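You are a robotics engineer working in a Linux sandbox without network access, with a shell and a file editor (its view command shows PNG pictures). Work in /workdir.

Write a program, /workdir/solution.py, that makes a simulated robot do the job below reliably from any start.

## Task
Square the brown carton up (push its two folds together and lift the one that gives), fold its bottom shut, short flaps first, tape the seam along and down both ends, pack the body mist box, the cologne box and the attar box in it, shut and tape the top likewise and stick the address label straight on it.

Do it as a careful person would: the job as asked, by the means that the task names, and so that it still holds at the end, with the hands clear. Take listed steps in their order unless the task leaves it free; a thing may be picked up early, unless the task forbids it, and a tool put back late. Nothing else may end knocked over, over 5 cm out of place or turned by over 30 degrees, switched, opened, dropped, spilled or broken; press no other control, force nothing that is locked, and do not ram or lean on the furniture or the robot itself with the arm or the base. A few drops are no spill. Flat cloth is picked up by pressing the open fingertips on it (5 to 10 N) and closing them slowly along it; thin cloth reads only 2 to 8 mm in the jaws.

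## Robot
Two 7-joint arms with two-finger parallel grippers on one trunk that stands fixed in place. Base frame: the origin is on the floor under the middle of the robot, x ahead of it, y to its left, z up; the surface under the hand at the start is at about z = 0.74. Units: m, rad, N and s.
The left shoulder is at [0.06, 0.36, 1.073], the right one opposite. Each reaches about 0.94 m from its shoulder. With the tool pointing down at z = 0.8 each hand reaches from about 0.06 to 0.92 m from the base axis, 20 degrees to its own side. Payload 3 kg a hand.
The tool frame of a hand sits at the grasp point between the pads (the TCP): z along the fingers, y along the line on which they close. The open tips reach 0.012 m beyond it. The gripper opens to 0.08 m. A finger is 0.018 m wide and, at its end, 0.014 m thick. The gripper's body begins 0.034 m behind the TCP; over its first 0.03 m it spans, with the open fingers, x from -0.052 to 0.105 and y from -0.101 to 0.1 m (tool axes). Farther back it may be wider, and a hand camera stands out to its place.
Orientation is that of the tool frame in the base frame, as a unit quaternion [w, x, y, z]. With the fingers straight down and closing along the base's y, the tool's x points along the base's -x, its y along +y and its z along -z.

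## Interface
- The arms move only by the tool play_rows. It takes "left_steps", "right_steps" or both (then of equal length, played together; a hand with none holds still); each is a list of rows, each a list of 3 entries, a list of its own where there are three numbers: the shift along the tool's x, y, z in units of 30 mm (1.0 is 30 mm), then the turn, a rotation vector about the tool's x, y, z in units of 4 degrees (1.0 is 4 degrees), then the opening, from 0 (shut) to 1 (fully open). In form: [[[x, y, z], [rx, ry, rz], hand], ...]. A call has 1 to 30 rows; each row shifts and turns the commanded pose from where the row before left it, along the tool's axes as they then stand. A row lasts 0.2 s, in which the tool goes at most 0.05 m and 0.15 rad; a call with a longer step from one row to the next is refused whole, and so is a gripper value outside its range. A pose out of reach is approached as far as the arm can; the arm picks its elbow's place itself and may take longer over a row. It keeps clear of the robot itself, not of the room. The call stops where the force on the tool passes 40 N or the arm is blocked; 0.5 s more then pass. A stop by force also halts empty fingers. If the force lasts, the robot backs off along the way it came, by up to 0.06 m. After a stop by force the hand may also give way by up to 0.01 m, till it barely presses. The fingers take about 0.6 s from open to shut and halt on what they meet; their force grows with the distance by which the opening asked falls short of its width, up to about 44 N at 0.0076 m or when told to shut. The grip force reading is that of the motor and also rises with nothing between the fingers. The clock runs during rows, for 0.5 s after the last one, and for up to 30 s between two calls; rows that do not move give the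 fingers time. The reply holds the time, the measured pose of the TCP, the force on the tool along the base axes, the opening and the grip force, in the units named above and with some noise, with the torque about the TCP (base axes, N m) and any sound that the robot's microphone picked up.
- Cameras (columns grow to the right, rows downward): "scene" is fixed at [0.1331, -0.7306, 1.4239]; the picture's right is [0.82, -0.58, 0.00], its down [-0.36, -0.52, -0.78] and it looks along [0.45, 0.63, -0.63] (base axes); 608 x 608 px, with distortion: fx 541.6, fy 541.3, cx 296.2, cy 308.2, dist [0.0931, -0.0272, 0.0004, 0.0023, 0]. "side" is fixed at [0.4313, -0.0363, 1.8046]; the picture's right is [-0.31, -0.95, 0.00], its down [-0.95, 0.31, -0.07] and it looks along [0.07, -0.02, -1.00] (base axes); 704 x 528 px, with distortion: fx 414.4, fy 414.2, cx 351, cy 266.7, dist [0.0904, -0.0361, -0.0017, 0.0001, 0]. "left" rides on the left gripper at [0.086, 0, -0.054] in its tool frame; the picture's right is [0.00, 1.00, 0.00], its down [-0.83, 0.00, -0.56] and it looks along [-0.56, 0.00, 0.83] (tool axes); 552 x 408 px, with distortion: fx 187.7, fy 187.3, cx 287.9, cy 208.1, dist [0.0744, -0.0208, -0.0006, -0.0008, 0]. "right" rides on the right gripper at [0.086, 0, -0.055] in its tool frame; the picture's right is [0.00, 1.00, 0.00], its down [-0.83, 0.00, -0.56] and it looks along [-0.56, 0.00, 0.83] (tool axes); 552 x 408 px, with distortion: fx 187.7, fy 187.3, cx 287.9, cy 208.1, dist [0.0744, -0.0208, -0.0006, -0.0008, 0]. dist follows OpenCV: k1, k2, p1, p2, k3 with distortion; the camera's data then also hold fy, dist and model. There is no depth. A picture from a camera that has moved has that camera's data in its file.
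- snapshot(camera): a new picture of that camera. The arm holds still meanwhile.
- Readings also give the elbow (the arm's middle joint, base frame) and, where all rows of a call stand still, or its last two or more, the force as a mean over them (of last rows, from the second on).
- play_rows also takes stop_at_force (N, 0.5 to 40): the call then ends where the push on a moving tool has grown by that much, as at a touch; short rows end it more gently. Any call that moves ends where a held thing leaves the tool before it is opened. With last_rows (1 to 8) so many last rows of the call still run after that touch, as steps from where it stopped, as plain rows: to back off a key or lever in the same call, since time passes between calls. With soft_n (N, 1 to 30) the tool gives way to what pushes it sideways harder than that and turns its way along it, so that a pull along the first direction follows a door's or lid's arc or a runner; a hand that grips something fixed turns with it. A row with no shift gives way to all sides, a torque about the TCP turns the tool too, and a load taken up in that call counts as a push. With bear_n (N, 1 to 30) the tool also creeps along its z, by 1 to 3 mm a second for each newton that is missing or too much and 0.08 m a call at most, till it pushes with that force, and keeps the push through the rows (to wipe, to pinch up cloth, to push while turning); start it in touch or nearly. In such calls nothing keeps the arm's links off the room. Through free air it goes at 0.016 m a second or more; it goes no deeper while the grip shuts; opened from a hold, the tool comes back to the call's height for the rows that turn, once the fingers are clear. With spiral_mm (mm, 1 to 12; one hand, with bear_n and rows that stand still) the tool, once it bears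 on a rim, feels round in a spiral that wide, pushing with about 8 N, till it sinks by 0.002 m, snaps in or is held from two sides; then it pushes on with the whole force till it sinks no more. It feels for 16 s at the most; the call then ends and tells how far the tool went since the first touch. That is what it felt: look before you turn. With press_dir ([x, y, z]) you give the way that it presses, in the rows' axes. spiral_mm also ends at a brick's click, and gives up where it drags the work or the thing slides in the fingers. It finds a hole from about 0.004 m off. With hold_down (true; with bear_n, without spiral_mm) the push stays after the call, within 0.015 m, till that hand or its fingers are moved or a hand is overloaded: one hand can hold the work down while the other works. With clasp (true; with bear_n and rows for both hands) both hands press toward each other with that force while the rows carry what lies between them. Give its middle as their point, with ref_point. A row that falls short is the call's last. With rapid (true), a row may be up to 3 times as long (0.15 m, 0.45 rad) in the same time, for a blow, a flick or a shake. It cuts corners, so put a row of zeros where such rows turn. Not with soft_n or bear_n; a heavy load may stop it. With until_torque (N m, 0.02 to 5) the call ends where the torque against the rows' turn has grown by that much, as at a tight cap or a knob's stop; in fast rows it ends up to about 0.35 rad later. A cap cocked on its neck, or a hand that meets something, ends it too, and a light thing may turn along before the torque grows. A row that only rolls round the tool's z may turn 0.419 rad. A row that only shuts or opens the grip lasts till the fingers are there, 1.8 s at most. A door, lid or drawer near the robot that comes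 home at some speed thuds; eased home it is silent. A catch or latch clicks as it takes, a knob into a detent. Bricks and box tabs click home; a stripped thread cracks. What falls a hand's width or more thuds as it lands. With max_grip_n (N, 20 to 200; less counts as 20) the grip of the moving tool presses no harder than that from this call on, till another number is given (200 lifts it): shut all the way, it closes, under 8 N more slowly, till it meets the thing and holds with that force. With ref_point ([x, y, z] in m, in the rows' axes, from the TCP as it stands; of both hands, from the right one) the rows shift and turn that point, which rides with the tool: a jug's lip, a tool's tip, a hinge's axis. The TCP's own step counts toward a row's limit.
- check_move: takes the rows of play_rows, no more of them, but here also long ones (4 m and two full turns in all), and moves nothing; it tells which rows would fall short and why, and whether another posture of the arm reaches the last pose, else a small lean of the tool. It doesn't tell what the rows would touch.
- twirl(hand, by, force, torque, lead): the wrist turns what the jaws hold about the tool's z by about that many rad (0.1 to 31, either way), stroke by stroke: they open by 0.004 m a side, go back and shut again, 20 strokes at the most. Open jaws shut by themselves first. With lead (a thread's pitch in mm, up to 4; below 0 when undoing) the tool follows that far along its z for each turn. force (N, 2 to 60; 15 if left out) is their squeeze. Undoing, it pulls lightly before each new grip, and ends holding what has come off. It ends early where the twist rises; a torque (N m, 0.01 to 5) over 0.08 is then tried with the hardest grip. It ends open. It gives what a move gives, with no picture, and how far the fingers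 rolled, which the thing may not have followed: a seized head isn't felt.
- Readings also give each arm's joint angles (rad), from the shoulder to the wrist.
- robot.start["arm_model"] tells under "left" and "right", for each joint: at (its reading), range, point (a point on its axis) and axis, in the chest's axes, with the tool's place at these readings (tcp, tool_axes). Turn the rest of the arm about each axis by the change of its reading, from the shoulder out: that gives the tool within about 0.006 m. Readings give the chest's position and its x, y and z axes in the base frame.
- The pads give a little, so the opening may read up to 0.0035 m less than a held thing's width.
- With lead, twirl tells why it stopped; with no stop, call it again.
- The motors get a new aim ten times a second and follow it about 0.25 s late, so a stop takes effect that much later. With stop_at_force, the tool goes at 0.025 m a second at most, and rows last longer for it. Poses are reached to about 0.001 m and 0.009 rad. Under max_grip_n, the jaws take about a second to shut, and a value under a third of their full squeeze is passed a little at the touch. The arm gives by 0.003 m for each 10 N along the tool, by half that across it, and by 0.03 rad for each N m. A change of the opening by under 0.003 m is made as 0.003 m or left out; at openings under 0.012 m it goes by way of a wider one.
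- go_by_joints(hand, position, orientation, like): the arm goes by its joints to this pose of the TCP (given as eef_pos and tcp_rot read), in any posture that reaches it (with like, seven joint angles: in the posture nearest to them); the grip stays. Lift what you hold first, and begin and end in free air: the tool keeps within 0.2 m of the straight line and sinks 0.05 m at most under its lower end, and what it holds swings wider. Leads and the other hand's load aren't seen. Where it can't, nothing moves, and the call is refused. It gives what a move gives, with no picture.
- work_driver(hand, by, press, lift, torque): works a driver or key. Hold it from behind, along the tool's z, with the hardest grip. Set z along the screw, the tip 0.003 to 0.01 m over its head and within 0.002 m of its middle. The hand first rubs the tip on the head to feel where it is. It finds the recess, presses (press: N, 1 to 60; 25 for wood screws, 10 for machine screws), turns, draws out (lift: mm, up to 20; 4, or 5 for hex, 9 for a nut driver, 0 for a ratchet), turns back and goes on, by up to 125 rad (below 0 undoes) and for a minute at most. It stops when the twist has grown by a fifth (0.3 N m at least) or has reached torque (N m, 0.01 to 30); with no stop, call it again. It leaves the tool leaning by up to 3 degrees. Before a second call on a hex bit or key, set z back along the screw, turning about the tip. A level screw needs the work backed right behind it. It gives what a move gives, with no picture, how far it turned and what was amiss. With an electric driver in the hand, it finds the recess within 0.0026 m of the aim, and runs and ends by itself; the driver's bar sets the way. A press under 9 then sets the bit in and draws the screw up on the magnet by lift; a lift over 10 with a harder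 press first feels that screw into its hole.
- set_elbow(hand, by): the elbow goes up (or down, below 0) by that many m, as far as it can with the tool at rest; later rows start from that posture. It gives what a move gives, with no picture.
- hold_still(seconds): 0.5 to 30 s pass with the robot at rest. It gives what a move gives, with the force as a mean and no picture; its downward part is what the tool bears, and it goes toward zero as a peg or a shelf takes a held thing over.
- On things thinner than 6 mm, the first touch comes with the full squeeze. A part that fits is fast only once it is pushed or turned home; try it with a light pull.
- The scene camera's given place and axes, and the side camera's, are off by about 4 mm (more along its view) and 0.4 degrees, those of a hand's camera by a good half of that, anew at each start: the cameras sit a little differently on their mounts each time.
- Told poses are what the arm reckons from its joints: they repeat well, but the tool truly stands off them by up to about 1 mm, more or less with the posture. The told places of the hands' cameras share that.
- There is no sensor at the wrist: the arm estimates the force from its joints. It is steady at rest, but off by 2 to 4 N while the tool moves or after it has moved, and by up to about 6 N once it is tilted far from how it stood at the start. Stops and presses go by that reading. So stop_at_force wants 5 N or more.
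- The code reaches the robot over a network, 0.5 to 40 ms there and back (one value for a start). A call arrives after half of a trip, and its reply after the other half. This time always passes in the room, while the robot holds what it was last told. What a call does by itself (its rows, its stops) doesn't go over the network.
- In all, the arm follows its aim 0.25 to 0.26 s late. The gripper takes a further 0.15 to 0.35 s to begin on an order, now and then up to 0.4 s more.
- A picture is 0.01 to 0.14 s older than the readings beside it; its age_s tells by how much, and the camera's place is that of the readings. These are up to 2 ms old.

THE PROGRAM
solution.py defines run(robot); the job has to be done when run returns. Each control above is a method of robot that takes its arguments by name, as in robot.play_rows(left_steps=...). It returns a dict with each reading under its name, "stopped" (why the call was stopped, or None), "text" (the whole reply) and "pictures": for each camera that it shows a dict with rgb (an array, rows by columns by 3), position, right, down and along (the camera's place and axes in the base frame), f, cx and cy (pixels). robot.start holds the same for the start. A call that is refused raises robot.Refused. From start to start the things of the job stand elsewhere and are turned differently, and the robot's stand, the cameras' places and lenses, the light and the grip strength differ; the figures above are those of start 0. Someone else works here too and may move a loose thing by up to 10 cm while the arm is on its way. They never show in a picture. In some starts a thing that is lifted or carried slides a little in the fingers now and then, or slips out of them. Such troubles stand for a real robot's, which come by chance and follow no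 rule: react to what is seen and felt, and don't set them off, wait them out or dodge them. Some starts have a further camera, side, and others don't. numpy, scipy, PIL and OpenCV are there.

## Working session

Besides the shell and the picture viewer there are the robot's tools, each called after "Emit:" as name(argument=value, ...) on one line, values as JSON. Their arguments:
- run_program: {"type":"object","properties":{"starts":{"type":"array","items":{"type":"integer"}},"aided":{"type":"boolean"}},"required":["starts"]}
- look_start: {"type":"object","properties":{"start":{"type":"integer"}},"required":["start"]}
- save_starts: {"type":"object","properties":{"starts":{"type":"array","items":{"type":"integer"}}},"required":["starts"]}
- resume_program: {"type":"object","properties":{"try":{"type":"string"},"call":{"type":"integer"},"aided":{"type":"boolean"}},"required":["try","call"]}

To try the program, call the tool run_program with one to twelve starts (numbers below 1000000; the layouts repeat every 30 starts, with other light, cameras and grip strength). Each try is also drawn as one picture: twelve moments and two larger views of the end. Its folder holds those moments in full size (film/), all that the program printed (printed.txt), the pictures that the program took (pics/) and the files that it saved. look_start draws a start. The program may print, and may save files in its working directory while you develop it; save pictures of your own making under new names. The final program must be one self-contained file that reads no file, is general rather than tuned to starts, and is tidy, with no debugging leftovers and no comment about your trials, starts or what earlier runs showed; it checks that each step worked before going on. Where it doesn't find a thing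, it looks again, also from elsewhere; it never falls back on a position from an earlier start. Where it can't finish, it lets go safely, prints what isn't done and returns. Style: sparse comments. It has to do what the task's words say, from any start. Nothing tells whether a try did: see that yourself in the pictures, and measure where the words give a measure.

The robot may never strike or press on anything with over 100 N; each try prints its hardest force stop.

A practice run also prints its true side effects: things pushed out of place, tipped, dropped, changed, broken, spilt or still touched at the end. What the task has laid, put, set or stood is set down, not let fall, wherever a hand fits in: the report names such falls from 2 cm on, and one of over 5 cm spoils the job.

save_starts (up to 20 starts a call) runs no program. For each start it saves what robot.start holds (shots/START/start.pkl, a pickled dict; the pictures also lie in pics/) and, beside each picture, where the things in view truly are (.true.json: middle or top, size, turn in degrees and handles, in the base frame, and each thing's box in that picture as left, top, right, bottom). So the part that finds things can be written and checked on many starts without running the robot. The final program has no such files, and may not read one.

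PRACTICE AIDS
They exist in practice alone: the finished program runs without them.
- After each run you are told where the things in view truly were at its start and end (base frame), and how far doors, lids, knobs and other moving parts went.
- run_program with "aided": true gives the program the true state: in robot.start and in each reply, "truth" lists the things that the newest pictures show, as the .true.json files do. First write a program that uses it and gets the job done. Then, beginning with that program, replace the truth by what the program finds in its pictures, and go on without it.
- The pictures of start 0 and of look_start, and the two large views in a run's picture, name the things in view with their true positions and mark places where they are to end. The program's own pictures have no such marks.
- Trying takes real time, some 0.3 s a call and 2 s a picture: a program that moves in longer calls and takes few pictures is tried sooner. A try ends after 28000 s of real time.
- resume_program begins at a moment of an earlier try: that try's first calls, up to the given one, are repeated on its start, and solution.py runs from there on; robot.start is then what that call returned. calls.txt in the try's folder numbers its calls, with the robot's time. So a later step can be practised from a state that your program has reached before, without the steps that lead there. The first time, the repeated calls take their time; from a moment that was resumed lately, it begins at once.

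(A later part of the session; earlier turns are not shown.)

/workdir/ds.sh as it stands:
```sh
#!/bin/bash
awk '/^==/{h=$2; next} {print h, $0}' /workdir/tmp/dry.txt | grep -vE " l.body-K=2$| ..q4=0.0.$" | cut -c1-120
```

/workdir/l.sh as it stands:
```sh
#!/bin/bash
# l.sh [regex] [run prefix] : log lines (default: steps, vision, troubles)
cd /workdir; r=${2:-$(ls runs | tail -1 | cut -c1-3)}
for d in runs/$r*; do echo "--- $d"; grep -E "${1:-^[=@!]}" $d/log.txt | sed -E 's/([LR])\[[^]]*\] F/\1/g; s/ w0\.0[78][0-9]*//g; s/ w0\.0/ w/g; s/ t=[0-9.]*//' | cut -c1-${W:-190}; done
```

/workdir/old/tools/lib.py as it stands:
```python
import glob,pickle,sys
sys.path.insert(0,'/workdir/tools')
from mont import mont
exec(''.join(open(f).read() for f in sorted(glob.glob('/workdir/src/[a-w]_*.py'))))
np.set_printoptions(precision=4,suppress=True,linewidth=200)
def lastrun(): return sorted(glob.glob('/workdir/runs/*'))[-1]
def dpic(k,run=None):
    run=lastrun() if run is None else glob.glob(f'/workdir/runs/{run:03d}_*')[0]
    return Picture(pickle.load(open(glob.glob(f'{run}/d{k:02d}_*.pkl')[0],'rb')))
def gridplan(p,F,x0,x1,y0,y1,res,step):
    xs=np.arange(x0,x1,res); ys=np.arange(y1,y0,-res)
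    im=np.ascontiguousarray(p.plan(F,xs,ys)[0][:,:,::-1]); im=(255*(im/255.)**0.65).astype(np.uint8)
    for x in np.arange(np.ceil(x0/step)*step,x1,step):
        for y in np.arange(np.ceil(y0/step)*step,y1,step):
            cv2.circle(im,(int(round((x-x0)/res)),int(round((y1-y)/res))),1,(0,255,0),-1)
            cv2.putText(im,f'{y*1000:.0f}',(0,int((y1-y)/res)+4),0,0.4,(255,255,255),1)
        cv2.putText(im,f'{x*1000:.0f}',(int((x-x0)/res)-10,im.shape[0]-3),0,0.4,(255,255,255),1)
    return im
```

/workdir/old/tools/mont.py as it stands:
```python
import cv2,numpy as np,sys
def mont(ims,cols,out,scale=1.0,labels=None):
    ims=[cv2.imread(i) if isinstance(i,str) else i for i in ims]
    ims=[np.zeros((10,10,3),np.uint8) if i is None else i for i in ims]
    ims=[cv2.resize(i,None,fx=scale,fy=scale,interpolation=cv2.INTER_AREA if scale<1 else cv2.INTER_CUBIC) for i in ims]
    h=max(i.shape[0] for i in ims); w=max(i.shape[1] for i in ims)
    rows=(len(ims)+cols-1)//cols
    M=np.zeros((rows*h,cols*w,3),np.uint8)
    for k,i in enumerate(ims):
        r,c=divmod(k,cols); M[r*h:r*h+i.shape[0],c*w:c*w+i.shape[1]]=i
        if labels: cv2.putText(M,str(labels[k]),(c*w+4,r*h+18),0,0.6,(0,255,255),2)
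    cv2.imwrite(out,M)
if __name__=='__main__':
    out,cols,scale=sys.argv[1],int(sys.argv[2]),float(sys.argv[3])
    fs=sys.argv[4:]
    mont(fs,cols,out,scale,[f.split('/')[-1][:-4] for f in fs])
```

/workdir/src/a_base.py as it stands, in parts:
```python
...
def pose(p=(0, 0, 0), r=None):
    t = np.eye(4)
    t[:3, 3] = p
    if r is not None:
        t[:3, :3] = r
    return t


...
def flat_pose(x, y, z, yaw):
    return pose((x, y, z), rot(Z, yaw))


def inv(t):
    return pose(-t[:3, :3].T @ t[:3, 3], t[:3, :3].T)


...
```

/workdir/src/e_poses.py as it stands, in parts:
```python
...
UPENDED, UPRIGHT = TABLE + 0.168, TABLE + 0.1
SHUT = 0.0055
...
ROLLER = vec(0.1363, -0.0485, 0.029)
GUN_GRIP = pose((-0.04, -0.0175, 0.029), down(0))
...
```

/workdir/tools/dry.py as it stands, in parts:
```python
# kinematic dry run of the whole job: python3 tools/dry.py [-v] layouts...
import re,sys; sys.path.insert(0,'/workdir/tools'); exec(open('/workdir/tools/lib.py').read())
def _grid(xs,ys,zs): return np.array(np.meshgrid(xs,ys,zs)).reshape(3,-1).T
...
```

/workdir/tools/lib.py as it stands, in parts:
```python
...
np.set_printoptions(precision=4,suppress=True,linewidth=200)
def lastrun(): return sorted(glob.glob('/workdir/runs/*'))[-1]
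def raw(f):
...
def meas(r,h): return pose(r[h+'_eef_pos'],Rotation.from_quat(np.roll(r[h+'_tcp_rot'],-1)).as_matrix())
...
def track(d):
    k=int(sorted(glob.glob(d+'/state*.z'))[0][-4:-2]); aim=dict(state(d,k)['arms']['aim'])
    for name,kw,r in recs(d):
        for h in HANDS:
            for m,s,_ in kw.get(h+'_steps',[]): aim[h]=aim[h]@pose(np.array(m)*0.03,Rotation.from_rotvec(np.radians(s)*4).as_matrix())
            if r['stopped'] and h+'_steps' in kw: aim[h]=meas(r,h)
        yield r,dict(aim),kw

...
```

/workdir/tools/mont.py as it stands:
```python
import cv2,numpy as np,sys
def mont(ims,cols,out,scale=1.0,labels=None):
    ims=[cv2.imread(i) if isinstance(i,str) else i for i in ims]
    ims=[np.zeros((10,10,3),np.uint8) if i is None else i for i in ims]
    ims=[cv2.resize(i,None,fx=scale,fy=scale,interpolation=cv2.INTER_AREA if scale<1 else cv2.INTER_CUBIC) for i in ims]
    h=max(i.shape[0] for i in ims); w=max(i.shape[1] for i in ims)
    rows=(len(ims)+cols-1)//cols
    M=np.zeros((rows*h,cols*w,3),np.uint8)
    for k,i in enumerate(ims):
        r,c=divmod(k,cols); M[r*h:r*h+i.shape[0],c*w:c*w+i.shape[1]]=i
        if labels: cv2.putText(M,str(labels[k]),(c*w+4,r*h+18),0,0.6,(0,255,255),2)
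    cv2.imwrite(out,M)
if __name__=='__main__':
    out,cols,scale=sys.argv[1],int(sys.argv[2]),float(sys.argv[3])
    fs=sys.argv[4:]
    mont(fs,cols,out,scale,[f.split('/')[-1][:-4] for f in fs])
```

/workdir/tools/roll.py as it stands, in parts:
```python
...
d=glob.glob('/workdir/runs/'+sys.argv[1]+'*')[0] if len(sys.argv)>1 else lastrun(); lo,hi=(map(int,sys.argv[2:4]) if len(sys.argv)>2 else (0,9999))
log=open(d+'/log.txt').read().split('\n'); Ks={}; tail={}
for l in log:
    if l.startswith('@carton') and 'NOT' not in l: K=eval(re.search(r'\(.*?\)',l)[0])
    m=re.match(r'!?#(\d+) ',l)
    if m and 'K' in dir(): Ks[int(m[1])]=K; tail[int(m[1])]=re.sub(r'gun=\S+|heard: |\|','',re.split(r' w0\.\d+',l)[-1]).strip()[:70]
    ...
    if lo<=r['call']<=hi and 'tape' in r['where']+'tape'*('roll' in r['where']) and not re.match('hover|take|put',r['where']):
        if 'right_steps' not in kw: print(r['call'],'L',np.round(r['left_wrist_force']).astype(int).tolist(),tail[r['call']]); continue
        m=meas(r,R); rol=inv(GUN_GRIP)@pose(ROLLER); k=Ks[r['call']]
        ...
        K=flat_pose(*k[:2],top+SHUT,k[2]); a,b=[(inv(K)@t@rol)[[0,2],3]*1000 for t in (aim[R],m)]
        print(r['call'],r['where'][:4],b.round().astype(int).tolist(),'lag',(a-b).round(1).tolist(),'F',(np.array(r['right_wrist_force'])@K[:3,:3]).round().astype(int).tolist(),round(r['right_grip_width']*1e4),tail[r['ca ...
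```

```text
truly, at the end (base frame, m): brown carton middle [0.459, -0.141, 0.885], turned -147.0 degrees; body mist box middle [0.82, 0.31, 0.758], turned 0.0 degrees; brown carton inside top [0.483, -0.178, 0.814], turned -147.0 degrees; cologne box middle [0.7, 0.308, 0.758], turned 180.0 degrees; attar box middle [0.79, 0.189, 0.758], turned 90.0 degrees; address label middle [0.6, -0.041, 0.815], turned -88.0 degrees; brown carton front bottom flap middle [0.498, -0.202, 0.857], turned to 52.6 degrees (shut 90.0, open 0.0); brown carton front top flap middle [0.413, -0.068, 0.885], turned to 0.9 degrees (shut 90.0, open 0.0); brown carton left bottom flap middle [0.539, -0.146, 0.814], turned to 88.0 degrees (shut 90.0, open 0.0); brown carton right bottom flap middle [0.429, -0.219, 0.813], turned to 85.9 degrees (shut 90.0, open 0.0); brown carton left wall middle [0.544, -0.087, 0.813], turned to 88.5 degrees (shut 90.0, open 0.0); brown carton right wall middle [0.372, -0.197, 0.814], turned to 88.5 degrees (shut 90.0, open 0.0); brown carton left top flap middle [0.499, -0.017, 0.813], turned to 0.4 degrees (shut 90.0, open 0.0); brown carton right top flap middle [0.328, -0.127, 0.814], turned to 0.0 degrees (shut 90.0, open 0.0)
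truly, parts that move: brown carton back top flap turns from 90 (shut) to 0 (open) degrees: 0 at the start, 0 to 6.4 on the way, 0.5 at the end; brown carton back wall turns from 90 (shut) to 0 (open) degrees: 178 at the start, 45 to 178 on the way, 91.5 at the end; brown carton right bottom flap turns from 90 (shut) to 0 (open) degrees: -0 at the start, -0.1 to 155.2 on the way, 85.9 at the end; brown carton back bottom flap turns from 90 (shut) to 0 (open) degrees: 0 at the start, -33.8 to 90.1 on the way, 2.9 at the end; brown carton left top flap turns from 90 (shut) to 0 (open) degrees: 0 at the start, 0 to 0.5 on the way, 0.4 at the end; brown carton front top flap turns from 90 (shut) to 0 (open) degrees: 0 at the start, 0 to 5.4 on the way, 0.9 at the end; brown carton left wall turns from 90 (shut) to 0 (open) degrees: 2 at the start, 2 to 135 on the way, 88.5 at the end; brown carton front bottom flap turns from 90 (shut) to 0 (open) degrees: 0 at the start, 0 to 90.4 on the way, 52.6 at the end
Stopped at 3 shutting and taping the bottom Failed('the carton does not stand as it should')

start 9: the program ran to its end; ended at 806 s after 457 calls; force stops 0; side effects: wk carton front bottom is still touched; wk gun is still touched; picture: runs/048_start9/film.png
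truly, at the start (base frame, m): body mist box middle [0.529, 0.014, 0.758], turned 166.0 degrees; brown carton inside top [0.592, -0.165, 0.813], turned -148.0 degrees; cologne box middle [0.734, 0.094, 0.758], turned -5.0 degrees; attar box middle [0.529, 0.216, 0.758], turned 161.0 degrees; address label middle [0.788, -0.076, 0.815], turned -78.0 degrees; brown carton back wall middle [0.498, -0.278, 0.751], turned to 178.0 degrees (shut 90.0, open 0.0); brown carton back bottom flap middle [0.452, -0.205, 0.751], turned to 0.0 degrees (shut 90.0, open 0.0); brown carton right wall middle [0.473, -0.294, 0.744], turned to 2.0 degrees (shut 90.0, open 0.0); brown carton right bottom flap middle [0.429, -0.225, 0.744], turned to -0.0 degrees (shut 90.0, open 0.0); brown carton back top flap middle [0.545, -0.351, 0.751], turned to 0.0 degrees (shut 90.0, open 0.0); brown carton front bottom flap middle [0.57, -0.13, 0.742], turned to 0.0 degrees (shut 90.0, open 0.0); brown carton left wall middle [0.642, -0.187, 0.748], turned to 2.0 degrees (shut 90.0, open 0.0); brown carton left bottom flap middle [0.598, -0.117, 0.748], turned to 0.0 degrees (shut 90.0, open 0.0); brown carton right top flap middle [0.517, -0.364, 0.744], turned to -0.0 degrees (shut 90.0, open 0.0); brown carton front top flap middle [0.663, -0.276, 0.742], turned to 0.0 degrees (shut 90.0, open 0.0); brown carton left top flap middle [0.686, -0.256, 0.748], turned to 0.0 degrees (shut 90.0, open 0.0)
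truly, at the end (base frame, m): brown carton middle [0.507, -0.113, 0.861], turned -161.0 degrees; body mist box middle [0.82, 0.309, 0.758], turned 0.0 degrees; brown carton inside top [0.531, -0.18, 0.906], turned -161.0 degrees; cologne box middle [0.46, 0.31, 0.758], turned -45.0 degrees; attar box middle [0.791, 0.158, 0.758], turned -180.0 degrees; address label middle [0.788, -0.076, 0.815], turned -78.0 degrees; brown carton front bottom flap middle [0.519, -0.146, 0.912], turned to 90.3 degrees (shut 90.0, open 0.0); red tape gun middle [0.369, -0.237, 0.999], turned 20.0 degrees; brown carton left bottom flap middle [0.595, -0.158, 0.908], turned to 90.0 degrees (shut 90.0, open 0.0); brown carton back bottom flap middle [0.545, -0.214, 0.912], turned to 90.3 degrees (shut 90.0, open 0.0); brown carton right wall middle [0.436, -0.214, 0.861], turned to 90.9 degrees (shut 90.0, open 0.0); brown carton left wall middle [0.628, -0.146, 0.861], turned to 90.9 degrees (shut 90.0, open 0.0); brown carton back wall middle [0.557, -0.247, 0.861], turned to 89.1 degrees (shut 90.0, open 0.0); brown carton front top flap middle [0.507, -0.113, 0.775], turned to 0.3 degrees (shut 90.0, open 0.0); brown carton right top flap middle [0.436, -0.214, 0.779], turned to -0.1 degrees (shut 90.0, open 0.0); brown carton left top flap middle [0.628, -0.146, 0.779], turned to 0.0 degrees (shut 90.0, open 0.0)
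truly, parts that move: brown carton back wall turns from 90 (shut) to 0 (open) degrees: 178 at the start, 45 to 178 on the way, 89.1 at the end; brown carton back bottom flap turns from 90 (shut) to 0 (open) degrees: 0 at the start, -1.5 to 90.4 on the way, 90.3 at the end; brown carton right wall turns from 90 (shut) to 0 (open) degrees: 2 at the start, 2 to 135 on the way, 90.9 at the end; brown carton right bottom flap turns from 90 (shut) to 0 (open) degrees: -0 at the start, -0 to 155.4 on the way, 90 at the end; brown carton back top flap turns from 90 (shut) to 0 (open) degrees: 0 at the start, -0.1 to 9.1 on the way, 2 at the end; brown carton front bottom flap turns from 90 (shut) to 0 (open) degrees: 0 at the start, -1.5 to 90.3 on the way, 90.3 at the end; brown carton left wall turns from 90 (shut) to 0 (open) degrees: 2 at the start, 2 to 135 on the way, 90.9 at the end; brown carton left bottom flap turns from 90 (shut) to 0 (open) degrees: 0 at the start, 0 to 149.2 on the way, 90 at the end
Stopped at 3 shutting and taping the bottom Failed('the roller lost the carton')

start 14: the program ran to its end; ended at 827 s after 467 calls; force stops 0; side effects: none; picture: runs/048_start14/film.png
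truly, at the start (base frame, m): brown carton middle [0.479, -0.077, 0.742], turned -96.0 degrees; body mist box middle [0.333, 0.146, 0.758], turned 177.0 degrees; brown carton inside top [0.434, -0.072, 0.813], turned -96.0 degrees; cologne box middle [0.485, 0.117, 0.758], turned -125.0 degrees; attar box middle [0.475, 0.289, 0.758], turned 69.0 degrees; address label middle [0.616, 0.124, 0.815], turned -64.0 degrees; brown carton back wall middle [0.463, -0.216, 0.751], turned to 178.0 degrees (shut 90.0, open 0.0); brown carton back top flap middle [0.549, -0.225, 0.751], turned to 0.0 degrees (shut 90.0, open 0.0); brown carton right wall middle [0.46, -0.246, 0.744], turned to 2.0 degrees (shut 90.0, open 0.0); brown carton back bottom flap middle [0.377, -0.206, 0.751], turned to 0.0 degrees (shut 90.0, open 0.0); brown carton right top flap middle [0.542, -0.255, 0.744], turned to -0.0 degrees (shut 90.0, open 0.0); brown carton right bottom flap middle [0.378, -0.236, 0.744], turned to -0.0 degrees (shut 90.0, open 0.0); brown carton left wall middle [0.482, -0.047, 0.748], turned to 2.0 degrees (shut 90.0, open 0.0); brown carton front top flap middle [0.564, -0.086, 0.742], turned to 0.0 degrees (shut 90.0, open 0.0); brown carton left top flap middle [0.564, -0.056, 0.748], turned to 0.0 degrees (shut 90.0, open 0.0); brown carton front bottom flap middle [0.393, -0.067, 0.742], turned to 0.0 degrees (shut 90.0, open 0.0)
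truly, at the end (base frame, m): brown carton middle [0.415, 0.11, 0.861], turned -154.0 degrees; body mist box middle [0.82, 0.402, 0.758], turned 180.0 degrees; brown carton inside top [0.446, 0.045, 0.906], turned -154.0 degrees; cologne box middle [0.7, 0.401, 0.758], turned -180.0 degrees; attar box middle [0.76, 0.281, 0.758], turned 90.0 degrees; address label middle [0.616, 0.124, 0.815], turned -64.0 degrees; brown carton right bottom flap middle [0.389, 0.018, 0.908], turned to 90.0 degrees (shut 90.0, open 0.0); brown carton left bottom flap middle [0.509, 0.074, 0.908], turned to 90.0 degrees (shut 90.0, open 0.0); brown carton right wall middle [0.357, 0.001, 0.861], turned to 92.0 degrees (shut 90.0, open 0.0); brown carton left wall middle [0.54, 0.091, 0.861], turned to 92.0 degrees (shut 90.0, open 0.0); brown carton front bottom flap middle [0.43, 0.078, 0.912], turned to 90.3 degrees (shut 90.0, open 0.0); brown carton back bottom flap middle [0.467, 0.015, 0.912], turned to 90.3 degrees (shut 90.0, open 0.0); brown carton back wall middle [0.483, -0.017, 0.861], turned to 88.0 degrees (shut 90.0, open 0.0); brown carton right top flap middle [0.357, 0.001, 0.779], turned to -0.0 degrees (shut 90.0, open 0.0); brown carton left top flap middle [0.54, 0.091, 0.779], turned to 0.0 degrees (shut 90.0, open 0.0); label feeder middle [0.654, 0.143, 0.777], turned -64.0 degrees
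truly, parts that move: brown carton back wall turns from 90 (shut) to 0 (open) degrees: 178 at the start, 45 to 178 on the way, 88 at the end; brown carton back top flap turns from 90 (shut) to 0 (open) degrees: 0 at the start, 0 to 9 on the way, 1.4 at the end; brown carton right wall turns from 90 (shut) to 0 (open) degrees: 2 at the start, 2 to 135 on the way, 92 at the end; brown carton back bottom flap turns from 90 (shut) to 0 (open) degrees: 0 at the start, -1.4 to 90.4 on the way, 90.3 at the end; brown carton right top flap turns from 90 (shut) to 0 (open) degrees: -0 at the start, -0 to -0 on the way, -0 at the end; brown carton right bottom flap turns from 90 (shut) to 0 (open) degrees: -0 at the start, -0 to 158.6 on the way, 90 at the end; brown carton left wall turns from 90 (shut) to 0 (open) degrees: 2 at the start, 2 to 135 on the way, 92 at the end; brown carton front top flap turns from 90 (shut) to 0 (open) degrees: 0 at the start, -0.7 to 5.1 on the way, 0.7 at the end
Stopped at 3 shutting and taping the bottom Failed('the tape does not lie along the seam and down both ends')

start 19: the program ran to its end; ended at 336 s after 170 calls; force stops 1, the hardest at 51 N; side effects: wk carton back bottom is still touched; wk carton front bottom is still touched; wk gun is still touched; picture: runs/048_start19/film.png
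truly, at the start (base frame, m): brown carton middle [0.421, -0.164, 0.742], turned -92.0 degrees; body mist box middle [0.382, 0.171, 0.758], turned -93.0 degrees; brown carton inside top [0.376, -0.163, 0.813], turned -92.0 degrees; cologne box middle [0.423, 0.055, 0.758], turned 131.0 degrees; attar box middle [0.602, 0.166, 0.758], turned -103.0 degrees; address label middle [0.549, 0.026, 0.815], turned -105.0 degrees; brown carton left top flap middle [0.504, -0.136, 0.748], turned to 0.0 degrees (shut 90.0, open 0.0); brown carton front top flap middle [0.507, -0.167, 0.742], turned to 0.0 degrees (shut 90.0, open 0.0); brown carton left wall middle [0.422, -0.134, 0.748], turned to 2.0 degrees (shut 90.0, open 0.0); brown carton back top flap middle [0.503, -0.306, 0.751], turned to 0.0 degrees (shut 90.0, open 0.0); label feeder middle [0.591, 0.015, 0.777], turned -105.0 degrees; brown carton back wall middle [0.417, -0.304, 0.751], turned to 178.0 degrees (shut 90.0, open 0.0); brown carton left bottom flap middle [0.339, -0.132, 0.748], turned to 0.0 degrees (shut 90.0, open 0.0); brown carton front bottom flap middle [0.334, -0.162, 0.742], turned to 0.0 degrees (shut 90.0, open 0.0); brown carton right top flap middle [0.499, -0.336, 0.744], turned to -0.0 degrees (shut 90.0, open 0.0); brown carton right wall middle [0.416, -0.334, 0.744], turned to 2.0 degrees (shut 90.0, open 0.0)
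truly, at the end (base frame, m): brown carton middle [0.322, -0.197, 0.861], turned -121.0 degrees; body mist box middle [0.821, 0.37, 0.758], turned -135.0 degrees; brown carton inside top [0.384, -0.234, 0.906], turned -121.0 degrees; cologne box middle [0.701, 0.368, 0.758], turned 0.0 degrees; attar box middle [0.76, 0.252, 0.758], turned 90.0 degrees; address label middle [0.549, 0.026, 0.815], turned -105.0 degrees; brown carton right bottom flap middle [0.35, -0.287, 0.908], turned to 89.6 degrees (shut 90.0, open 0.0); brown carton front bottom flap middle [0.353, -0.215, 0.913], turned to 88.0 degrees (shut 90.0, open 0.0); brown carton back bottom flap middle [0.418, -0.247, 0.913], turned to 87.9 degrees (shut 90.0, open 0.0); red tape gun middle [0.505, -0.018, 0.996], turned -120.0 degrees; brown carton right wall middle [0.333, -0.319, 0.861], turned to 92.6 degrees (shut 90.0, open 0.0); brown carton left bottom flap middle [0.421, -0.175, 0.908], turned to 89.6 degrees (shut 90.0, open 0.0); brown carton back wall middle [0.449, -0.265, 0.861], turned to 87.4 degrees (shut 90.0, open 0.0); brown carton left wall middle [0.438, -0.144, 0.861], turned to 92.6 degrees (shut 90.0, open 0.0); brown carton right top flap middle [0.333, -0.318, 0.779], turned to -0.1 degrees (shut 90.0, open 0.0); brown carton front top flap middle [0.322, -0.197, 0.775], turned to 0.3 degrees (shut 90.0, open 0.0)
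truly, parts that move: brown carton left top flap turns from 90 (shut) to 0 (open) degrees: 0 at the start, 0 to 0.4 on the way, 0.4 at the end; brown carton front top flap turns from 90 (shut) to 0 (open) degrees: 0 at the start, 0 to 5 on the way, 0.3 at the end; brown carton left wall turns from 90 (shut) to 0 (open) degrees: 2 at the start, 2 to 135 on the way, 92.6 at the end; brown carton back top flap turns from 90 (shut) to 0 (open) degrees: 0 at the start, 0 to 7.9 on the way, 2.7 at the end; brown carton back wall turns from 90 (shut) to 0 (open) degrees: 178 at the start, 45 to 178 on the way, 87.4 at the end; brown carton left bottom flap turns from 90 (shut) to 0 (open) degrees: 0 at the start, 0 to 154.7 on the way, 89.6 at the end; brown carton front bottom flap turns from 90 (shut) to 0 (open) degrees: 0 at the start, -0.1 to 90.3 on the way, 88 at the end; brown carton right top flap turns from 90 (shut) to 0 (open) degrees: -0 at the start, -0.1 to -0 on the way, -0.1 at the end
Stopped at 3 shutting and taping the bottom a pose was out of reach

start 24: the program ran to its end; ended at 992 s after 532 calls; force stops 0; side effects: body mist box was let fall 2 cm into its place; picture: runs/048_start24/film.png
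truly, at the start (base frame, m): brown carton middle [0.431, -0.185, 0.742], turned -104.0 degrees; body mist box middle [0.354, 0.035, 0.758], turned -152.0 degrees; brown carton inside top [0.388, -0.174, 0.813], turned -104.0 degrees; cologne box middle [0.569, 0.084, 0.758], turned 153.0 degrees; attar box middle [0.359, 0.159, 0.758], turned 115.0 degrees; address label middle [0.606, -0.088, 0.815], turned -70.0 degrees; brown carton back top flap middle [0.481, -0.341, 0.751], turned to 0.0 degrees (shut 90.0, open 0.0); brown carton back wall middle [0.397, -0.32, 0.751], turned to 178.0 degrees (shut 90.0, open 0.0); brown carton front top flap middle [0.515, -0.206, 0.742], turned to 0.0 degrees (shut 90.0, open 0.0); brown carton left top flap middle [0.519, -0.175, 0.748], turned to 0.0 degrees (shut 90.0, open 0.0); brown carton right top flap middle [0.47, -0.37, 0.744], turned to -0.0 degrees (shut 90.0, open 0.0); brown carton left wall middle [0.439, -0.155, 0.748], turned to 2.0 degrees (shut 90.0, open 0.0); brown carton right wall middle [0.39, -0.35, 0.744], turned to 2.0 degrees (shut 90.0, open 0.0); brown carton back bottom flap middle [0.313, -0.299, 0.751], turned to 0.0 degrees (shut 90.0, open 0.0); label feeder middle [0.646, -0.074, 0.777], turned -70.0 degrees; brown carton left bottom flap middle [0.359, -0.135, 0.748], turned to 0.0 degrees (shut 90.0, open 0.0)
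truly, at the end (base frame, m): brown carton middle [0.481, 0.032, 0.792], turned -167.0 degrees; body mist box middle [0.412, 0.096, 0.765], turned 11.0 degrees; brown carton inside top [0.465, 0.102, 0.748], turned -167.0 degrees; cologne box middle [0.52, 0.114, 0.765], turned -163.0 degrees; attar box middle [0.463, 0.109, 0.761], turned -168.0 degrees; address label middle [0.475, 0.072, 0.845], turned -77.0 degrees; brown carton back top flap middle [0.458, 0.138, 0.843], turned to 90.3 degrees (shut 90.0, open 0.0); brown carton left top flap middle [0.53, 0.117, 0.839], turned to 90.0 degrees (shut 90.0, open 0.0); brown carton back wall middle [0.45, 0.173, 0.792], turned to 90.0 degrees (shut 90.0, open 0.0); brown carton right top flap middle [0.401, 0.088, 0.839], turned to 90.0 degrees (shut 90.0, open 0.0); brown carton front top flap middle [0.473, 0.067, 0.843], turned to 90.3 degrees (shut 90.0, open 0.0); brown carton left wall middle [0.565, 0.125, 0.792], turned to 90.0 degrees (shut 90.0, open 0.0); brown carton back bottom flap middle [0.458, 0.138, 0.742], turned to 90.0 degrees (shut 90.0, open 0.0); brown carton right wall middle [0.366, 0.081, 0.792], turned to 90.0 degrees (shut 90.0, open 0.0); brown carton left bottom flap middle [0.53, 0.117, 0.745], turned to 89.7 degrees (shut 90.0, open 0.0); brown carton front bottom flap middle [0.473, 0.067, 0.742], turned to 90.0 degrees (shut 90.0, open 0.0)
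truly, parts that move: brown carton back top flap turns from 90 (shut) to 0 (open) degrees: 0 at the start, -77.6 to 90.4 on the way, 90.3 at the end; brown carton back wall turns from 90 (shut) to 0 (open) degrees: 178 at the start, 45 to 178 on the way, 90 at the end; brown carton front top flap turns from 90 (shut) to 0 (open) degrees: 0 at the start, -80 to 90.4 on the way, 90.3 at the end; brown carton left top flap turns from 90 (shut) to 0 (open) degrees: 0 at the start, -97.8 to 140.7 on the way, 90 at the end; brown carton right top flap turns from 90 (shut) to 0 (open) degrees: -0 at the start, -97.5 to 140.7 on the way, 90 at the end; brown carton left wall turns from 90 (shut) to 0 (open) degrees: 2 at the start, 2 to 135 on the way, 90 at the end; brown carton right wall turns from 90 (shut) to 0 (open) degrees: 2 at the start, 2 to 135 on the way, 90 at the end; brown carton back bottom flap turns from 90 (shut) to 0 (open) degrees: 0 at the start, -0.3 to 90.4 on the way, 90 at the end

start 26: the program ran to its end; ended at 32 s after 13 calls; force stops 0; side effects: none; picture: runs/048_start26/film.png
truly, at the start (base frame, m): brown carton middle [0.655, -0.212, 0.742], turned -102.0 degrees; body mist box middle [0.61, 0.053, 0.758], turned -56.0 degrees; brown carton inside top [0.612, -0.203, 0.813], turned -102.0 degrees; cologne box middle [0.767, 0.071, 0.758], turned -84.0 degrees; attar box middle [0.665, 0.176, 0.758], turned -170.0 degrees; address label middle [0.857, -0.074, 0.815], turned -80.0 degrees; brown carton left bottom flap middle [0.581, -0.165, 0.748], turned to 0.0 degrees (shut 90.0, open 0.0); brown carton front bottom flap middle [0.571, -0.194, 0.742], turned to 0.0 degrees (shut 90.0, open 0.0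); brown carton back bottom flap middle [0.542, -0.331, 0.751], turned to 0.0 degrees (shut 90.0, open 0.0); brown carton right bottom flap middle [0.54, -0.361, 0.744], turned to -0.0 degrees (shut 90.0, open 0.0); brown carton left wall middle [0.661, -0.182, 0.748], turned to 2.0 degrees (shut 90.0, open 0.0); brown carton back wall middle [0.627, -0.349, 0.751], turned to 178.0 degrees (shut 90.0, open 0.0); brown carton right wall middle [0.62, -0.378, 0.744], turned to 2.0 degrees (shut 90.0, open 0.0); brown carton left top flap middle [0.742, -0.199, 0.748], turned to 0.0 degrees (shut 90.0, open 0.0); brown carton front top flap middle [0.74, -0.23, 0.742], turned to 0.0 degrees (shut 90.0, open 0.0); brown carton back top flap middle [0.711, -0.367, 0.751], turned to 0.0 degrees (shut 90.0, open 0.0)
truly, at the end (base frame, m): brown carton middle [0.655, -0.212, 0.742], turned -102.0 degrees; body mist box middle [0.61, 0.053, 0.758], turned -56.0 degrees; brown carton inside top [0.612, -0.203, 0.813], turned -102.0 degrees; cologne box middle [0.767, 0.071, 0.758], turned -84.0 degrees; attar box middle [0.665, 0.176, 0.758], turned -170.0 degrees; address label middle [0.857, -0.074, 0.815], turned -80.0 degrees; brown carton left wall middle [0.661, -0.182, 0.748], turned to 2.0 degrees (shut 90.0, open 0.0); brown carton left bottom flap middle [0.581, -0.165, 0.748], turned to 0.0 degrees (shut 90.0, open 0.0); brown carton back top flap middle [0.711, -0.367, 0.751], turned to 0.0 degrees (shut 90.0, open 0.0); brown carton right top flap middle [0.701, -0.395, 0.744], turned to -0.0 degrees (shut 90.0, open 0.0); brown carton back wall middle [0.627, -0.349, 0.751], turned to 178.0 degrees (shut 90.0, open 0.0); brown carton right wall middle [0.62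, -0.378, 0.744], turned to 2.0 degrees (shut 90.0, open 0.0); brown carton left top flap middle [0.742, -0.199, 0.748], turned to 0.0 degrees (shut 90.0, open 0.0); brown carton front bottom flap middle [0.571, -0.194, 0.742], turned to 0.0 degrees (shut 90.0, open 0.0); brown carton front top flap middle [0.74, -0.23, 0.742], turned to 0.0 degrees (shut 90.0, open 0.0); brown carton back bottom flap middle [0.542, -0.331, 0.751], turned to 0.0 degrees (shut 90.0, open 0.0)
truly, parts that move: brown carton left bottom flap turns from 90 (shut) to 0 (open) degrees: 0 at the start, 0 to 0 on the way, 0 at the end; brown carton front bottom flap turns from 90 (shut) to 0 (open) degrees: 0 at the start, 0 to 0 on the way, 0 at the end; brown carton back bottom flap turns from 90 (shut) to 0 (open) degrees: 0 at the start, 0 to 0 on the way, 0 at the end; brown carton right bottom flap turns from 90 (shut) to 0 (open) degrees: -0 at the start, -0 to -0 on the way, -0 at the end; brown carton left wall turns from 90 (shut) to 0 (open) degrees: 2 at the start, 2 to 2 on the way, 2 at the end; brown carton back wall turns from 90 (shut) to 0 (open) degrees: 178 at the start, 178 to 178 on the way, 178 at the end; brown carton right wall turns from 90 (shut) to 0 (open) degrees: 2 at the start, 2 to 2 on the way, 2 at the end; brown carton left top flap turns from 90 (shut) to 0 (open) degrees: 0 at the start, 0 to 0 on the way, 0 at the end
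Stopped at 1 squaring the carton up a pose was out of reach

start 28: the program ran to its end; ended at 1251 s after 689 calls; force stops 0; side effects: body mist box was let fall 2 cm into its place; picture: runs/048_start28/film.png
truly, at the start (base frame, m): brown carton middle [0.577, -0.218, 0.742], turned -106.0 degrees; body mist box middle [0.639, -0.031, 0.758], turned 97.0 degrees; brown carton inside top [0.534, -0.206, 0.813], turned -106.0 degrees; cologne box middle [0.586, 0.174, 0.758], turned 45.0 degrees; attar box middle [0.462, 0.038, 0.758], turned 43.0 degrees; address label middle [0.76, -0.007, 0.815], turned -102.0 degrees; brown carton back bottom flap middle [0.455, -0.328, 0.751], turned to 0.0 degrees (shut 90.0, open 0.0); brown carton front bottom flap middle [0.494, -0.194, 0.742], turned to 0.0 degrees (shut 90.0, open 0.0); brown carton right bottom flap middle [0.451, -0.359, 0.744], turned to -0.0 degrees (shut 90.0, open 0.0); brown carton left bottom flap middle [0.506, -0.166, 0.748], turned to 0.0 degrees (shut 90.0, open 0.0); brown carton back wall middle [0.538, -0.352, 0.751], turned to 178.0 degrees (shut 90.0, open 0.0); brown carton right wall middle [0.53, -0.382, 0.744], turned to 2.0 degrees (shut 90.0, open 0.0); brown carton left wall middle [0.585, -0.189, 0.748], turned to 2.0 degrees (shut 90.0, open 0.0); brown carton back top flap middle [0.621, -0.376, 0.751], turned to 0.0 degrees (shut 90.0, open 0.0); brown carton front top flap middle [0.66, -0.242, 0.742], turned to 0.0 degrees (shut 90.0, open 0.0); brown carton right top flap middle [0.609, -0.404, 0.744], turned to -0.0 degrees (shut 90.0, open 0.0)
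truly, at the end (base frame, m): brown carton middle [0.494, 0.001, 0.792], turned -176.0 degrees; body mist box middle [0.434, 0.076, 0.765], turned 3.0 degrees; brown carton inside top [0.489, 0.073, 0.748], turned -176.0 degrees; cologne box middle [0.545, 0.079, 0.765], turned -171.0 degrees; attar box middle [0.486, 0.083, 0.761], turned 3.0 degrees; address label middle [0.76, -0.007, 0.815], turned -102.0 degrees; brown carton left top flap middle [0.555, 0.077, 0.839], turned to 90.0 degrees (shut 90.0, open 0.0); brown carton right top flap middle [0.423, 0.068, 0.839], turned to 90.0 degrees (shut 90.0, open 0.0); brown carton left wall middle [0.591, 0.08, 0.792], turned to 89.9 degrees (shut 90.0, open 0.0); brown carton right wall middle [0.387, 0.066, 0.792], turned to 89.9 degrees (shut 90.0, open 0.0); brown carton front top flap middle [0.491, 0.037, 0.843], turned to 90.3 degrees (shut 90.0, open 0.0); brown carton back top flap middle [0.486, 0.109, 0.843], turned to 90.3 degrees (shut 90.0, open 0.0); brown carton left bottom flap middle [0.555, 0.077, 0.745], turned to 89.7 degrees (shut 90.0, open 0.0); brown carton back wall middle [0.484, 0.144, 0.792], turned to 90.1 degrees (shut 90.0, open 0.0); brown carton front bottom flap middle [0.491, 0.037, 0.742], turned to 90.0 degrees (shut 90.0, open 0.0); brown carton back bottom flap middle [0.486, 0.109, 0.742], turned to 90.0 degrees (shut 90.0, open 0.0)
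truly, parts that move: brown carton back bottom flap turns from 90 (shut) to 0 (open) degrees: 0 at the start, -1.4 to 90.4 on the way, 90 at the end; brown carton front bottom flap turns from 90 (shut) to 0 (open) degrees: 0 at the start, -1.4 to 90.4 on the way, 90 at the end; brown carton right bottom flap turns from 90 (shut) to 0 (open) degrees: -0 at the start, -0 to 155.6 on the way, 89.8 at the end; brown carton left bottom flap turns from 90 (shut) to 0 (open) degrees: 0 at the start, 0 to 151 on the way, 89.7 at the end; brown carton back wall turns from 90 (shut) to 0 (open) degrees: 178 at the start, 45 to 178 on the way, 90.1 at the end; brown carton right wall turns from 90 (shut) to 0 (open) degrees: 2 at the start, 2 to 135 on the way, 89.9 at the end; brown carton left wall turns from 90 (shut) to 0 (open) degrees: 2 at the start, 2 to 135 on the way, 89.9 at the end; brown carton back top flap turns from 90 (shut) to 0 (open) degrees: 0 at the start, -78.3 to 90.3 on the way, 90.3 at the end
Stopped at 10 shutting and taping the top Failed('the tape does not lie along the seam and down both ends')
```

```bash
cd /workdir; W=130 ./l.sh '^![A-Z]|== done|@see_label.*\(' 048;  ./ds.sh; grep '^==' tmp/dry.txt | grep -E '\)(0\.[0-5]|-)' | cut -d' ' -f2-4,10-
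```

```text
--- runs/048_start0
!FAILED stopped in row 3 (right hand): the held thing left the tool; the comma shut tape touch reach travel
!FAILED stopped in row 4 (left hand): the held thing left the tool; the comman pack carry reach rise
!FAILED stopped in row 8 (left hand): the held thing left the tool; the comman pack carry reach rise
@see_label 109 0.93 (-0.005,-0.001,1)
@see_label 110 1.00 (-0.005,0.001,-1)
== done real 1538
--- runs/048_start1
!FAILED the tape was not cut shut tape
!FAILED the roller lost the carton shut tape roll
!FAILED the tape was not cut shut tape
!FAILED the tape does not lie along the seam and down both ends shut
!STOP 3 KeyError(Failed('the tape does not lie along the seam and down both ends'))
--- runs/048_start14
!FAILED the tape does not lie along the seam and down both ends shut
!FAILED the roller lost the carton shut tape roll
!FAILED the roller lost the carton shut tape roll
!FAILED the tape does not lie along the seam and down both ends shut
!STOP 3 KeyError(Failed('the tape does not lie along the seam and down both ends'))
--- runs/048_start19
!FAILED stopped in row 7 (left hand): the force on the tool passed its limit a shut tape touch reach
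!STOP 3 Failed('a pose was out of reach')
--- runs/048_start2
@see_label 77 0.95 (-0.002,-0.001,0)
@see_label 78 1.00 (-0.002,-0.001,-1)
== done real 1371
--- runs/048_start24
@see_label 82 0.79 (-0.001,-0.001,0)
@see_label 83 1.00 (-0.002,0.001,-0)
== done real 1389
--- runs/048_start26
!FAILED a pose was out of reach erect squeeze lay_out look_at_flat hover reach travel
!STOP 1 Failed('a pose was out of reach')
--- runs/048_start28
!FAILED the tape does not lie along the seam and down both ends shut
!FAILED the tape does not lie along the seam and down both ends shut
!FAILED the tape does not lie along the seam and down both ends shut
!FAILED the tape does not lie along the seam and down both ends shut
!STOP 10 KeyError(Failed('the tape does not lie along the seam and down both ends'))
--- runs/048_start3
!FAILED the roller lost the carton shut tape roll
!FAILED the roller lost the carton shut tape roll
!FAILED the roller lost the carton shut tape roll
!FAILED the roller lost the carton shut tape roll
!STOP 3 KeyError(Failed('the roller lost the carton'))
--- runs/048_start5
!FAILED stopped in row 8 (left hand): the held thing left the tool; the comman park put carry reach travel
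!FAILED stopped in row 7 (left hand): the force on the tool passed its limit a shut tape touch reach
!STOP 3 Failed('stopped in row 1 (left hand): the arm was blocked (hand on the other arm); the commanded pos
--- runs/048_start7
!FAILED the roller lost the carton shut tape roll
!FAILED the carton does not stand as it should shut settle measure_carton
!FAILED the carton does not stand as it should shut settle measure_carton
!FAILED the carton does not stand as it should shut settle measure_carton
!STOP 3 KeyError(Failed('the carton does not stand as it should'))
--- runs/048_start9
!FAILED the tape does not lie along the seam and down both ends shut
!FAILED the tape does not lie along the seam and down both ends shut
!FAILED the roller lost the carton shut tape roll
!FAILED the roller lost the carton shut tape roll
!STOP 3 KeyError(Failed('the roller lost the carton'))
1   1.lay_out:307<squeeze ARMS=7
1   1.lay_out:308<squeeze ARMS=6
1   11.take_label:517<stick_label r.JUMP=-34
2   1.lay_out:307<squeeze ARMS=-2
2   1.lay_out:308<squeeze ARMS=-5
2   1.lay_out:310<squeeze ARMS=-4
3   3.fold_long:418<shut ARMS=7
5   3._roll<tape:442 r.body~wrist=-1
7   1.withdraw:354<erect l.JUMP=-26
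12   1.lay_out:310<squeeze ARMS=6
12   1.squeeze:322<erect r.cam-tape=8
15   1.carry:266<put l.JUMP=-26
15   1.lay_out:307<squeeze ARMS=1
15   1.lay_out:308<squeeze ARMS=-1
15   1.lay_out:310<squeeze ARMS=-5
15   1.hover:215<look_at_flat ARMS=3
17   1.lay_out:308<squeeze l.cam-feeder=8
17   1.lay_out:310<squeeze l.body-feeder=0 r.q6=0.03 l.cam-feeder=6
17   1.hover:215<look_at_flat r.REACH r.wrist~neck=-15 l.neck~wrist=-15
17   1.squeeze:318<erect r.REACH r.q6=0.00
19   3.fold_long:418<shut ARMS=7
22   11.take_label:517<stick_label r.JUMP=-29
25   1.withdraw:354<erect l.JUMP=-40
27   1.erect:346 l.q2=0.00
27   1.withdraw:354<erect l.REACH l.q2=0.00
27   1.withdraw:355<erect l.REACH l.JUMP=-349 l.q2=0.00
27   4.turn_over:474 l.cam-feeder=8
27   11.lay_label:552<stick_label r.JUMP=-199
5 near 0.23 b(0.34,-0.11,-112)0.5 e(0.38,0.07,-120)1.0 p(0.48,0.19,-152)0.8 t(0.43,0.22,-176)0.7 t(0.42,0.04,-76)1.0
```

```bash
cd /workdir && cat > tools/roll2.py <<'E'
# compact roller log: roll2.py run [nth taping]
exec(open('/workdir/tools/lib.py').read())
import re
d=glob.glob('/workdir/runs/'+sys.argv[1])[0]; nth=int(sys.argv[2]) if len(sys.argv)>2 else 0; part=os.environ.get('P','123')
log=open(d+'/log.txt').read().split('\n'); Ks={}; tail={}
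for l in log:
    if l.startswith('@carton') and 'NOT' not in l: K=eval(re.search(r'\(.*?\)',l)[0]); e=l
    m=re.match(r'!?#(\d+) ',l)
    if m and 'K' in dir(): Ks[int(m[1])]=K,e; tail[int(m[1])]=re.sub(r'gun=\S+|heard: |\||t90','',re.split(r' w0\.\d+',l)[-1]).strip()[:50].replace('carton=','K')
n=-1; was=False; out=[]; ph=0
for r,aim,kw in track(d):
    w=r['where']; now='touch' in w
    if now and not was: n+=1; ph=1
    was=now
    if n!=nth or not re.match('touch|roll|hop',w) or 'right_steps' not in kw: continue
    m=meas(r,R); rol=inv(GUN_GRIP)@pose(ROLLER); k,e=Ks[r['call']]
    if now: top=UPENDED if (m@rol)[2,3]>0.83 else UPRIGHT
    K=flat_pose(*k[:2],top+SHUT,k[2]); a,b=[(inv(K)@t@rol)[[0,2],3]*1000 for t in (aim[R],m)]; F=(np.array(r['right_wrist_force'])@K[:3,:3])[[0,2]]
    if w.startswith('hop'): ph+=not now; l0,F0=a-b,F
    if 'l0' not in dir() or str(ph) not in part: continue
    i=int(ph==2); sg=(1,-1,-1)[ph-1]
    out.append((f"\n#{r['call']} L{r['left_wrist_force'][2]:.0f} "*w.startswith('hop'))+f"{b[0]:.0f},{b[1]:.0f} l{sg*(a-b-l0)[i]:.1f} F{-sg*(F-F0)[i]:.0f}"+(f" w{r['right_grip_width']*1e4:.0f}" if abs(r['right_grip_width']-.0221)>1e-4 else '')+(' '+tail[r['call']]).rstrip()+' |')
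print(sys.argv[1],e[e.index('('):],*out)
E
for s in 1 3 9 14 7; do python3 tools/roll2.py 048_start$s; done; python3 tools/roll2.py 048_start28 1
```

```text
048_start1 (0.426,0.006,-145) err -3,5,-0.0 skew 2 [86, 89, 85, 85] 
#181 L21 -131,-45 l0.0 F-0 | -131,-45 l0.0 F-0 | -121,-45 l0.1 F-0 | -117,-45 l-0.2 F-1 | -116,-46 l2.6 F2 | -116,-46 l3.7 F3 | -115,-46 l4.2 F4 | -114,-45 l4.3 F4 | -112,-44 l3.9 F4 w223 | -111,-44 l5.0 F4 w223 | -110,-43 l5.5 F4 w226 | -109,-25 l3.3 F4 w228 | -109,-6 l1.8 F3 w228 | 
#194 L21 -90,18 l-0.0 F0 | -91,13 l2.8 F7 | -91,12 l3.5 F8 | -91,12 l4.4 F9 | -91,11 l4.3 F10 | -92,11 l4.9 F11 | -76,11 l3.9 F9 | -75,11 l4.4 F11 | -76,11 l4.8 F12 | -76,11 l5.4 F12 | -77,10 l5.6 F13 w223 | -55,11 l4.2 F11 w223 | -55,11 l4.5 F11 w223 | -55,11 l4.9 F11 w223 | -55,11 l5.3 F12 w223 | -55,11 l6.1 F14 w223 | -31,10 l3.3 F12 w274 | 5,15 l0.7 F3 w281 fb=80  ft=-2 | 47,18 l0.8 F3 fb=88 | 47,16 l1.6 F6 | 47,16 l2.3 F8 | 47,16 l3.5 F11 | 46,16 l4.4 F15 | 79,15 l1.3 F5 | 79,15 l3.0 F8 | 78,15 l3.8 F11 | 79,14 l4.3 F11 | 79,14 l5.1 F11 | 104,13 l1.0 F4 w223 | 104,13 l2.4 F6 w223 | 104,13 l3.5 F6 w223 | 104,12 l4.3 F10 w223 | 104,12 l5.0 F10 w223 | 
#231 L15 128,-11 l-0.0 F0 fb=59 K[390,56,861]y-145 | 118,-8 l0.3 F-0 | 114,-9 l2.7 F3 | 112,-9 l2.9 F2 w223 | 110,-9 l3.3 F1 w226 | 109,-9 l3.5 F2 w228 | 109,-27 l1.6 F1 w228 | 109,-45 l1.8 F1 w228 | 108,-44 l1.2 F2 w228 | 109,-45 l1.2 F4 w228 fb=68 | 110,-45 l2.0 F4 w228 fb=74 | 110,-46 l0.7 F4 w228 fb=81 K[390,58,861]y-144 | 112,-47 l2.4 F4 w228 fb=84 | 112,-47 l2.0 F5 w228 fb=87 |
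048_start3 (0.423,0.031,-144) err -2,0,0.2 skew 2 [87, 86, 91, 89] 
#149 L19 -131,-46 l0.0 F-0 w220 | -131,-46 l0.1 F0 w220 | -120,-46 l-0.0 F0 w220 | -117,-46 l-0.5 F1 w220 | -116,-47 l1.4 F4 w220 | -115,-44 l2.2 F3 w220 | -113,-44 l2.9 F4 | -112,-45 l3.4 F5 w224 | -111,-26 l2.5 F4 w224 | -111,-26 l3.0 F4 w224 | -111,-7 l2.5 F4 w227 | 
#160 L19 -91,18 l-0.0 F0 w220 | -94,13 l3.3 F7 w220 | -94,13 l4.1 F8 w220 | -93,13 l4.7 F8 w220 | -93,12 l5.4 F9 w220 | -93,11 l5.4 F10 | -77,11 l4.0 F7 | -77,11 l4.6 F8 | -57,11 l4.9 F12 w224 | -30,11 l3.3 F11 w275 | 11,17 l1.7 F7 w231 | 49,17 l0.8 F5 w224 | 49,17 l1.6 F8 w224 | 82,16 l0.5 F4 | 82,16 l2.1 F8 | 81,16 l2.6 F8 | 107,14 l0.8 F5 | 107,14 l1.5 F7 | 107,14 l2.0 F7 | 107,14 l2.3 F7 | 
#184 L18 130,-9 l-0.0 F0 w220 fb=85 K[382,86,861]y-144 | 120,-5 l0.0 F0 w220 | 116,-7 l2.1 F2 | 114,-7 l1.9 F3 w227 | 113,-24 l0.8 F-0 w227 |
048_start9 (0.528,-0.181,-161) err -1,0,-0.1 skew 2 [85, 85, 79, 81] 
#160 L12 -130,-46 l0.0 F-0 w220 | -130,-46 l0.0 F0 w220 | -120,-46 l0.3 F-0 w220 | -120,-47 l3.5 F4 w220 | -119,-44 l4.4 F2 w220 | -116,-44 l3.7 F4 rip | -115,-44 l4.0 F6 w224 | -115,-25 l3.5 F3 w224 rip | -116,-6 l3.9 F3 w224 | 
#169 L10 -93,20 l-0.0 F0 w220 rip  fb=87 | -95,15 l3.5 F5 w220 bb=90 fb=90 | -94,14 l3.5 F5 | -94,14 l3.9 F5 | -95,12 l3.4 F5 w226 | -80,13 l3.2 F4 w226 rip | -61,13 l3.6 F5 w228 rip | -26,15 l4.2 F12 w230 rip, rip | 8,17 l3.8 F9 w220 rip | 43,16 l3.2 F8 rip, rip | 75,14 l2.2 F5 rip | 75,14 l3.2 F9 | 100,12 l1.2 F4 w224 rip, rip | 100,12 l1.7 F4 w224 | 100,12 l2.2 F6 w224 | 
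#192 L14 124,-12 l-0.0 F0 w220 | 115,-10 l1.3 F4 w224 rip | 115,-10 l2.2 F5 w224 | 114,-29 l1.8 F5 w224 | 114,-47 l1.7 F4 w224 | 114,-47 l2.2 F5 w224 | 112,-46 l1.3 F3 w226 | 112,-46 l1.3 F3 w226 snap |
048_start14 (0.446,0.043,-155) err 1,3,0.1 skew 2 [85, 86, 87, 86] 
#166 L18 -131,-45 l0.0 F-0 | -132,-45 l0.1 F-0 | -122,-45 l0.5 F0 | -119,-45 l0.9 F1 | -119,-46 l3.2 F5 | -118,-42 l4.0 F5 | -117,-43 l4.9 F6 rip | -116,-24 l3.7 F4 w224 rip | -116,-24 l4.4 F4 w224 | -115,-5 l4.0 F4 w224 rip | 
#176 L18 -93,19 l-0.0 F0 rip | -94,17 l5.6 F9 | -79,17 l5.0 F10 rip | -60,17 l5.0 F12 rip | -24,18 l4.4 F14 rip | 11,19 l4.3 F14 rip | 46,19 l4.3 F10 rip | 79,17 l3.6 F7 rip | 103,16 l3.2 F7 rip | 
#194 L18 127,-8 l-0.0 F0 | 120,-7 l2.3 F4 | 118,-6 l3.0 F3 rip | 117,-6 l3.8 F2 w224 | 115,-6 l3.0 F3 w226 | 115,-24 l2.3 F2 w226 | 115,-42 l2.1 F3 w226 | 113,-43 l1.5 F2 w226 | 113,-43 l1.8 F3 w226 | 113,-42 l2.3 F2 w226 snap |
048_start7 (0.426,0.032,-143) err 0,2,2.3 skew 1 [71, 89, 79, 84] 
#156 L26 -132,-45 l0.0 F-0 | -132,-45 l0.0 F-0 | -122,-45 l0.8 F0 | -121,-46 l2.3 F1 | -120,-47 l4.0 F2 rip | -120,-48 l5.1 F4 | -119,-46 l5.8 F3 | -119,-27 l6.4 F4 rip | -118,-7 l5.5 F4 rip | 
#165 L27 -101,17 l-0.0 F0 w226 | -101,15 l6.1 F9 w226 | -93,16 l5.5 F10 w234 | -72,19 l4.7 F10 w254 rw=89 | -28,24 l1.8 F-0 w235 bb=41 K[331,127,861]y-159 | -29,23 l2.1 F1 w235 | 9,23 l3.0 F0 w246 bb=19 K[340,153,861]y-176 | 9,22 l3.3 F0 w246 | 9,22 l3.8 F0 w246 | 9,22 l3.5 F0 w246 | 9,21 l3.9 F0 w246 | 44,21 l5.4 F0 w275 bb=-11 K[341,155,861]y-179 | 79,29 l6.9 F6 w234 snap  bb=-32 | 109,30 l4.1 F3 K[341,152,861]y-176 | 109,29 l4.8 F2 | 109,28 l5.0 F4 | 109,28 l5.4 F4 | 109,27 l5.8 F5 | 
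#188 L14 131,13 l-0.0 F0 w219 bb=-21 K[335,139,861]y-166 | 121,16 l-0.5 F-0 w219 | 115,17 l-0.5 F1 w219 bb=-18 | 111,17 l-0.0 F-0 w219 | 106,18 l-0.7 F1 w219 bb=-14 | 101,18 l-0.4 F-0 w219 |
048_start28 (0.488,0.074,-177) err -0,2,-1.0 skew 1 [85, 89, 94, 90] 
#397 L22 -130,-45 l0.0 F-0 w220 | -130,-45 l0.1 F0 w220 | -120,-45 l0.1 F-1 w220 | -120,-46 l3.6 F1 w220 rip | -119,-47 l5.4 F4 w220 | -117,-44 l5.5 F4 w223 | -117,-26 l5.3 F4 w223 rip | -117,-7 l5.4 F3 w223 rip | 
#405 L21 -93,19 l-0.0 F0 w220 | -95,16 l5.4 F9 w220 rip | -80,16 l4.7 F8 w220 rip | -60,16 l5.2 F9 w220 rip | -25,17 l4.8 F11 w220 rip | 9,17 l4.8 F14 w220 rip | 45,17 l4.4 F10 w220 rip | 76,16 l4.3 F8 w220 rip | 100,16 l3.7 F5 w220 rip | 
#422 L18 126,-10 l-0.0 F0 w220 | 119,-9 l3.1 F5 w220 rip | 119,-9 l4.2 F6 w220 | 119,-28 l4.3 F4 w220 rip | 118,-27 l4.7 F5 w220 | 118,-46 l4.8 F4 w220 rip, snap, rip | 116,-46 l3.9 F5 w223 | 116,-46 l3.9 F4 w223 | 116,-45 l4.5 F4 w223 snap |
```

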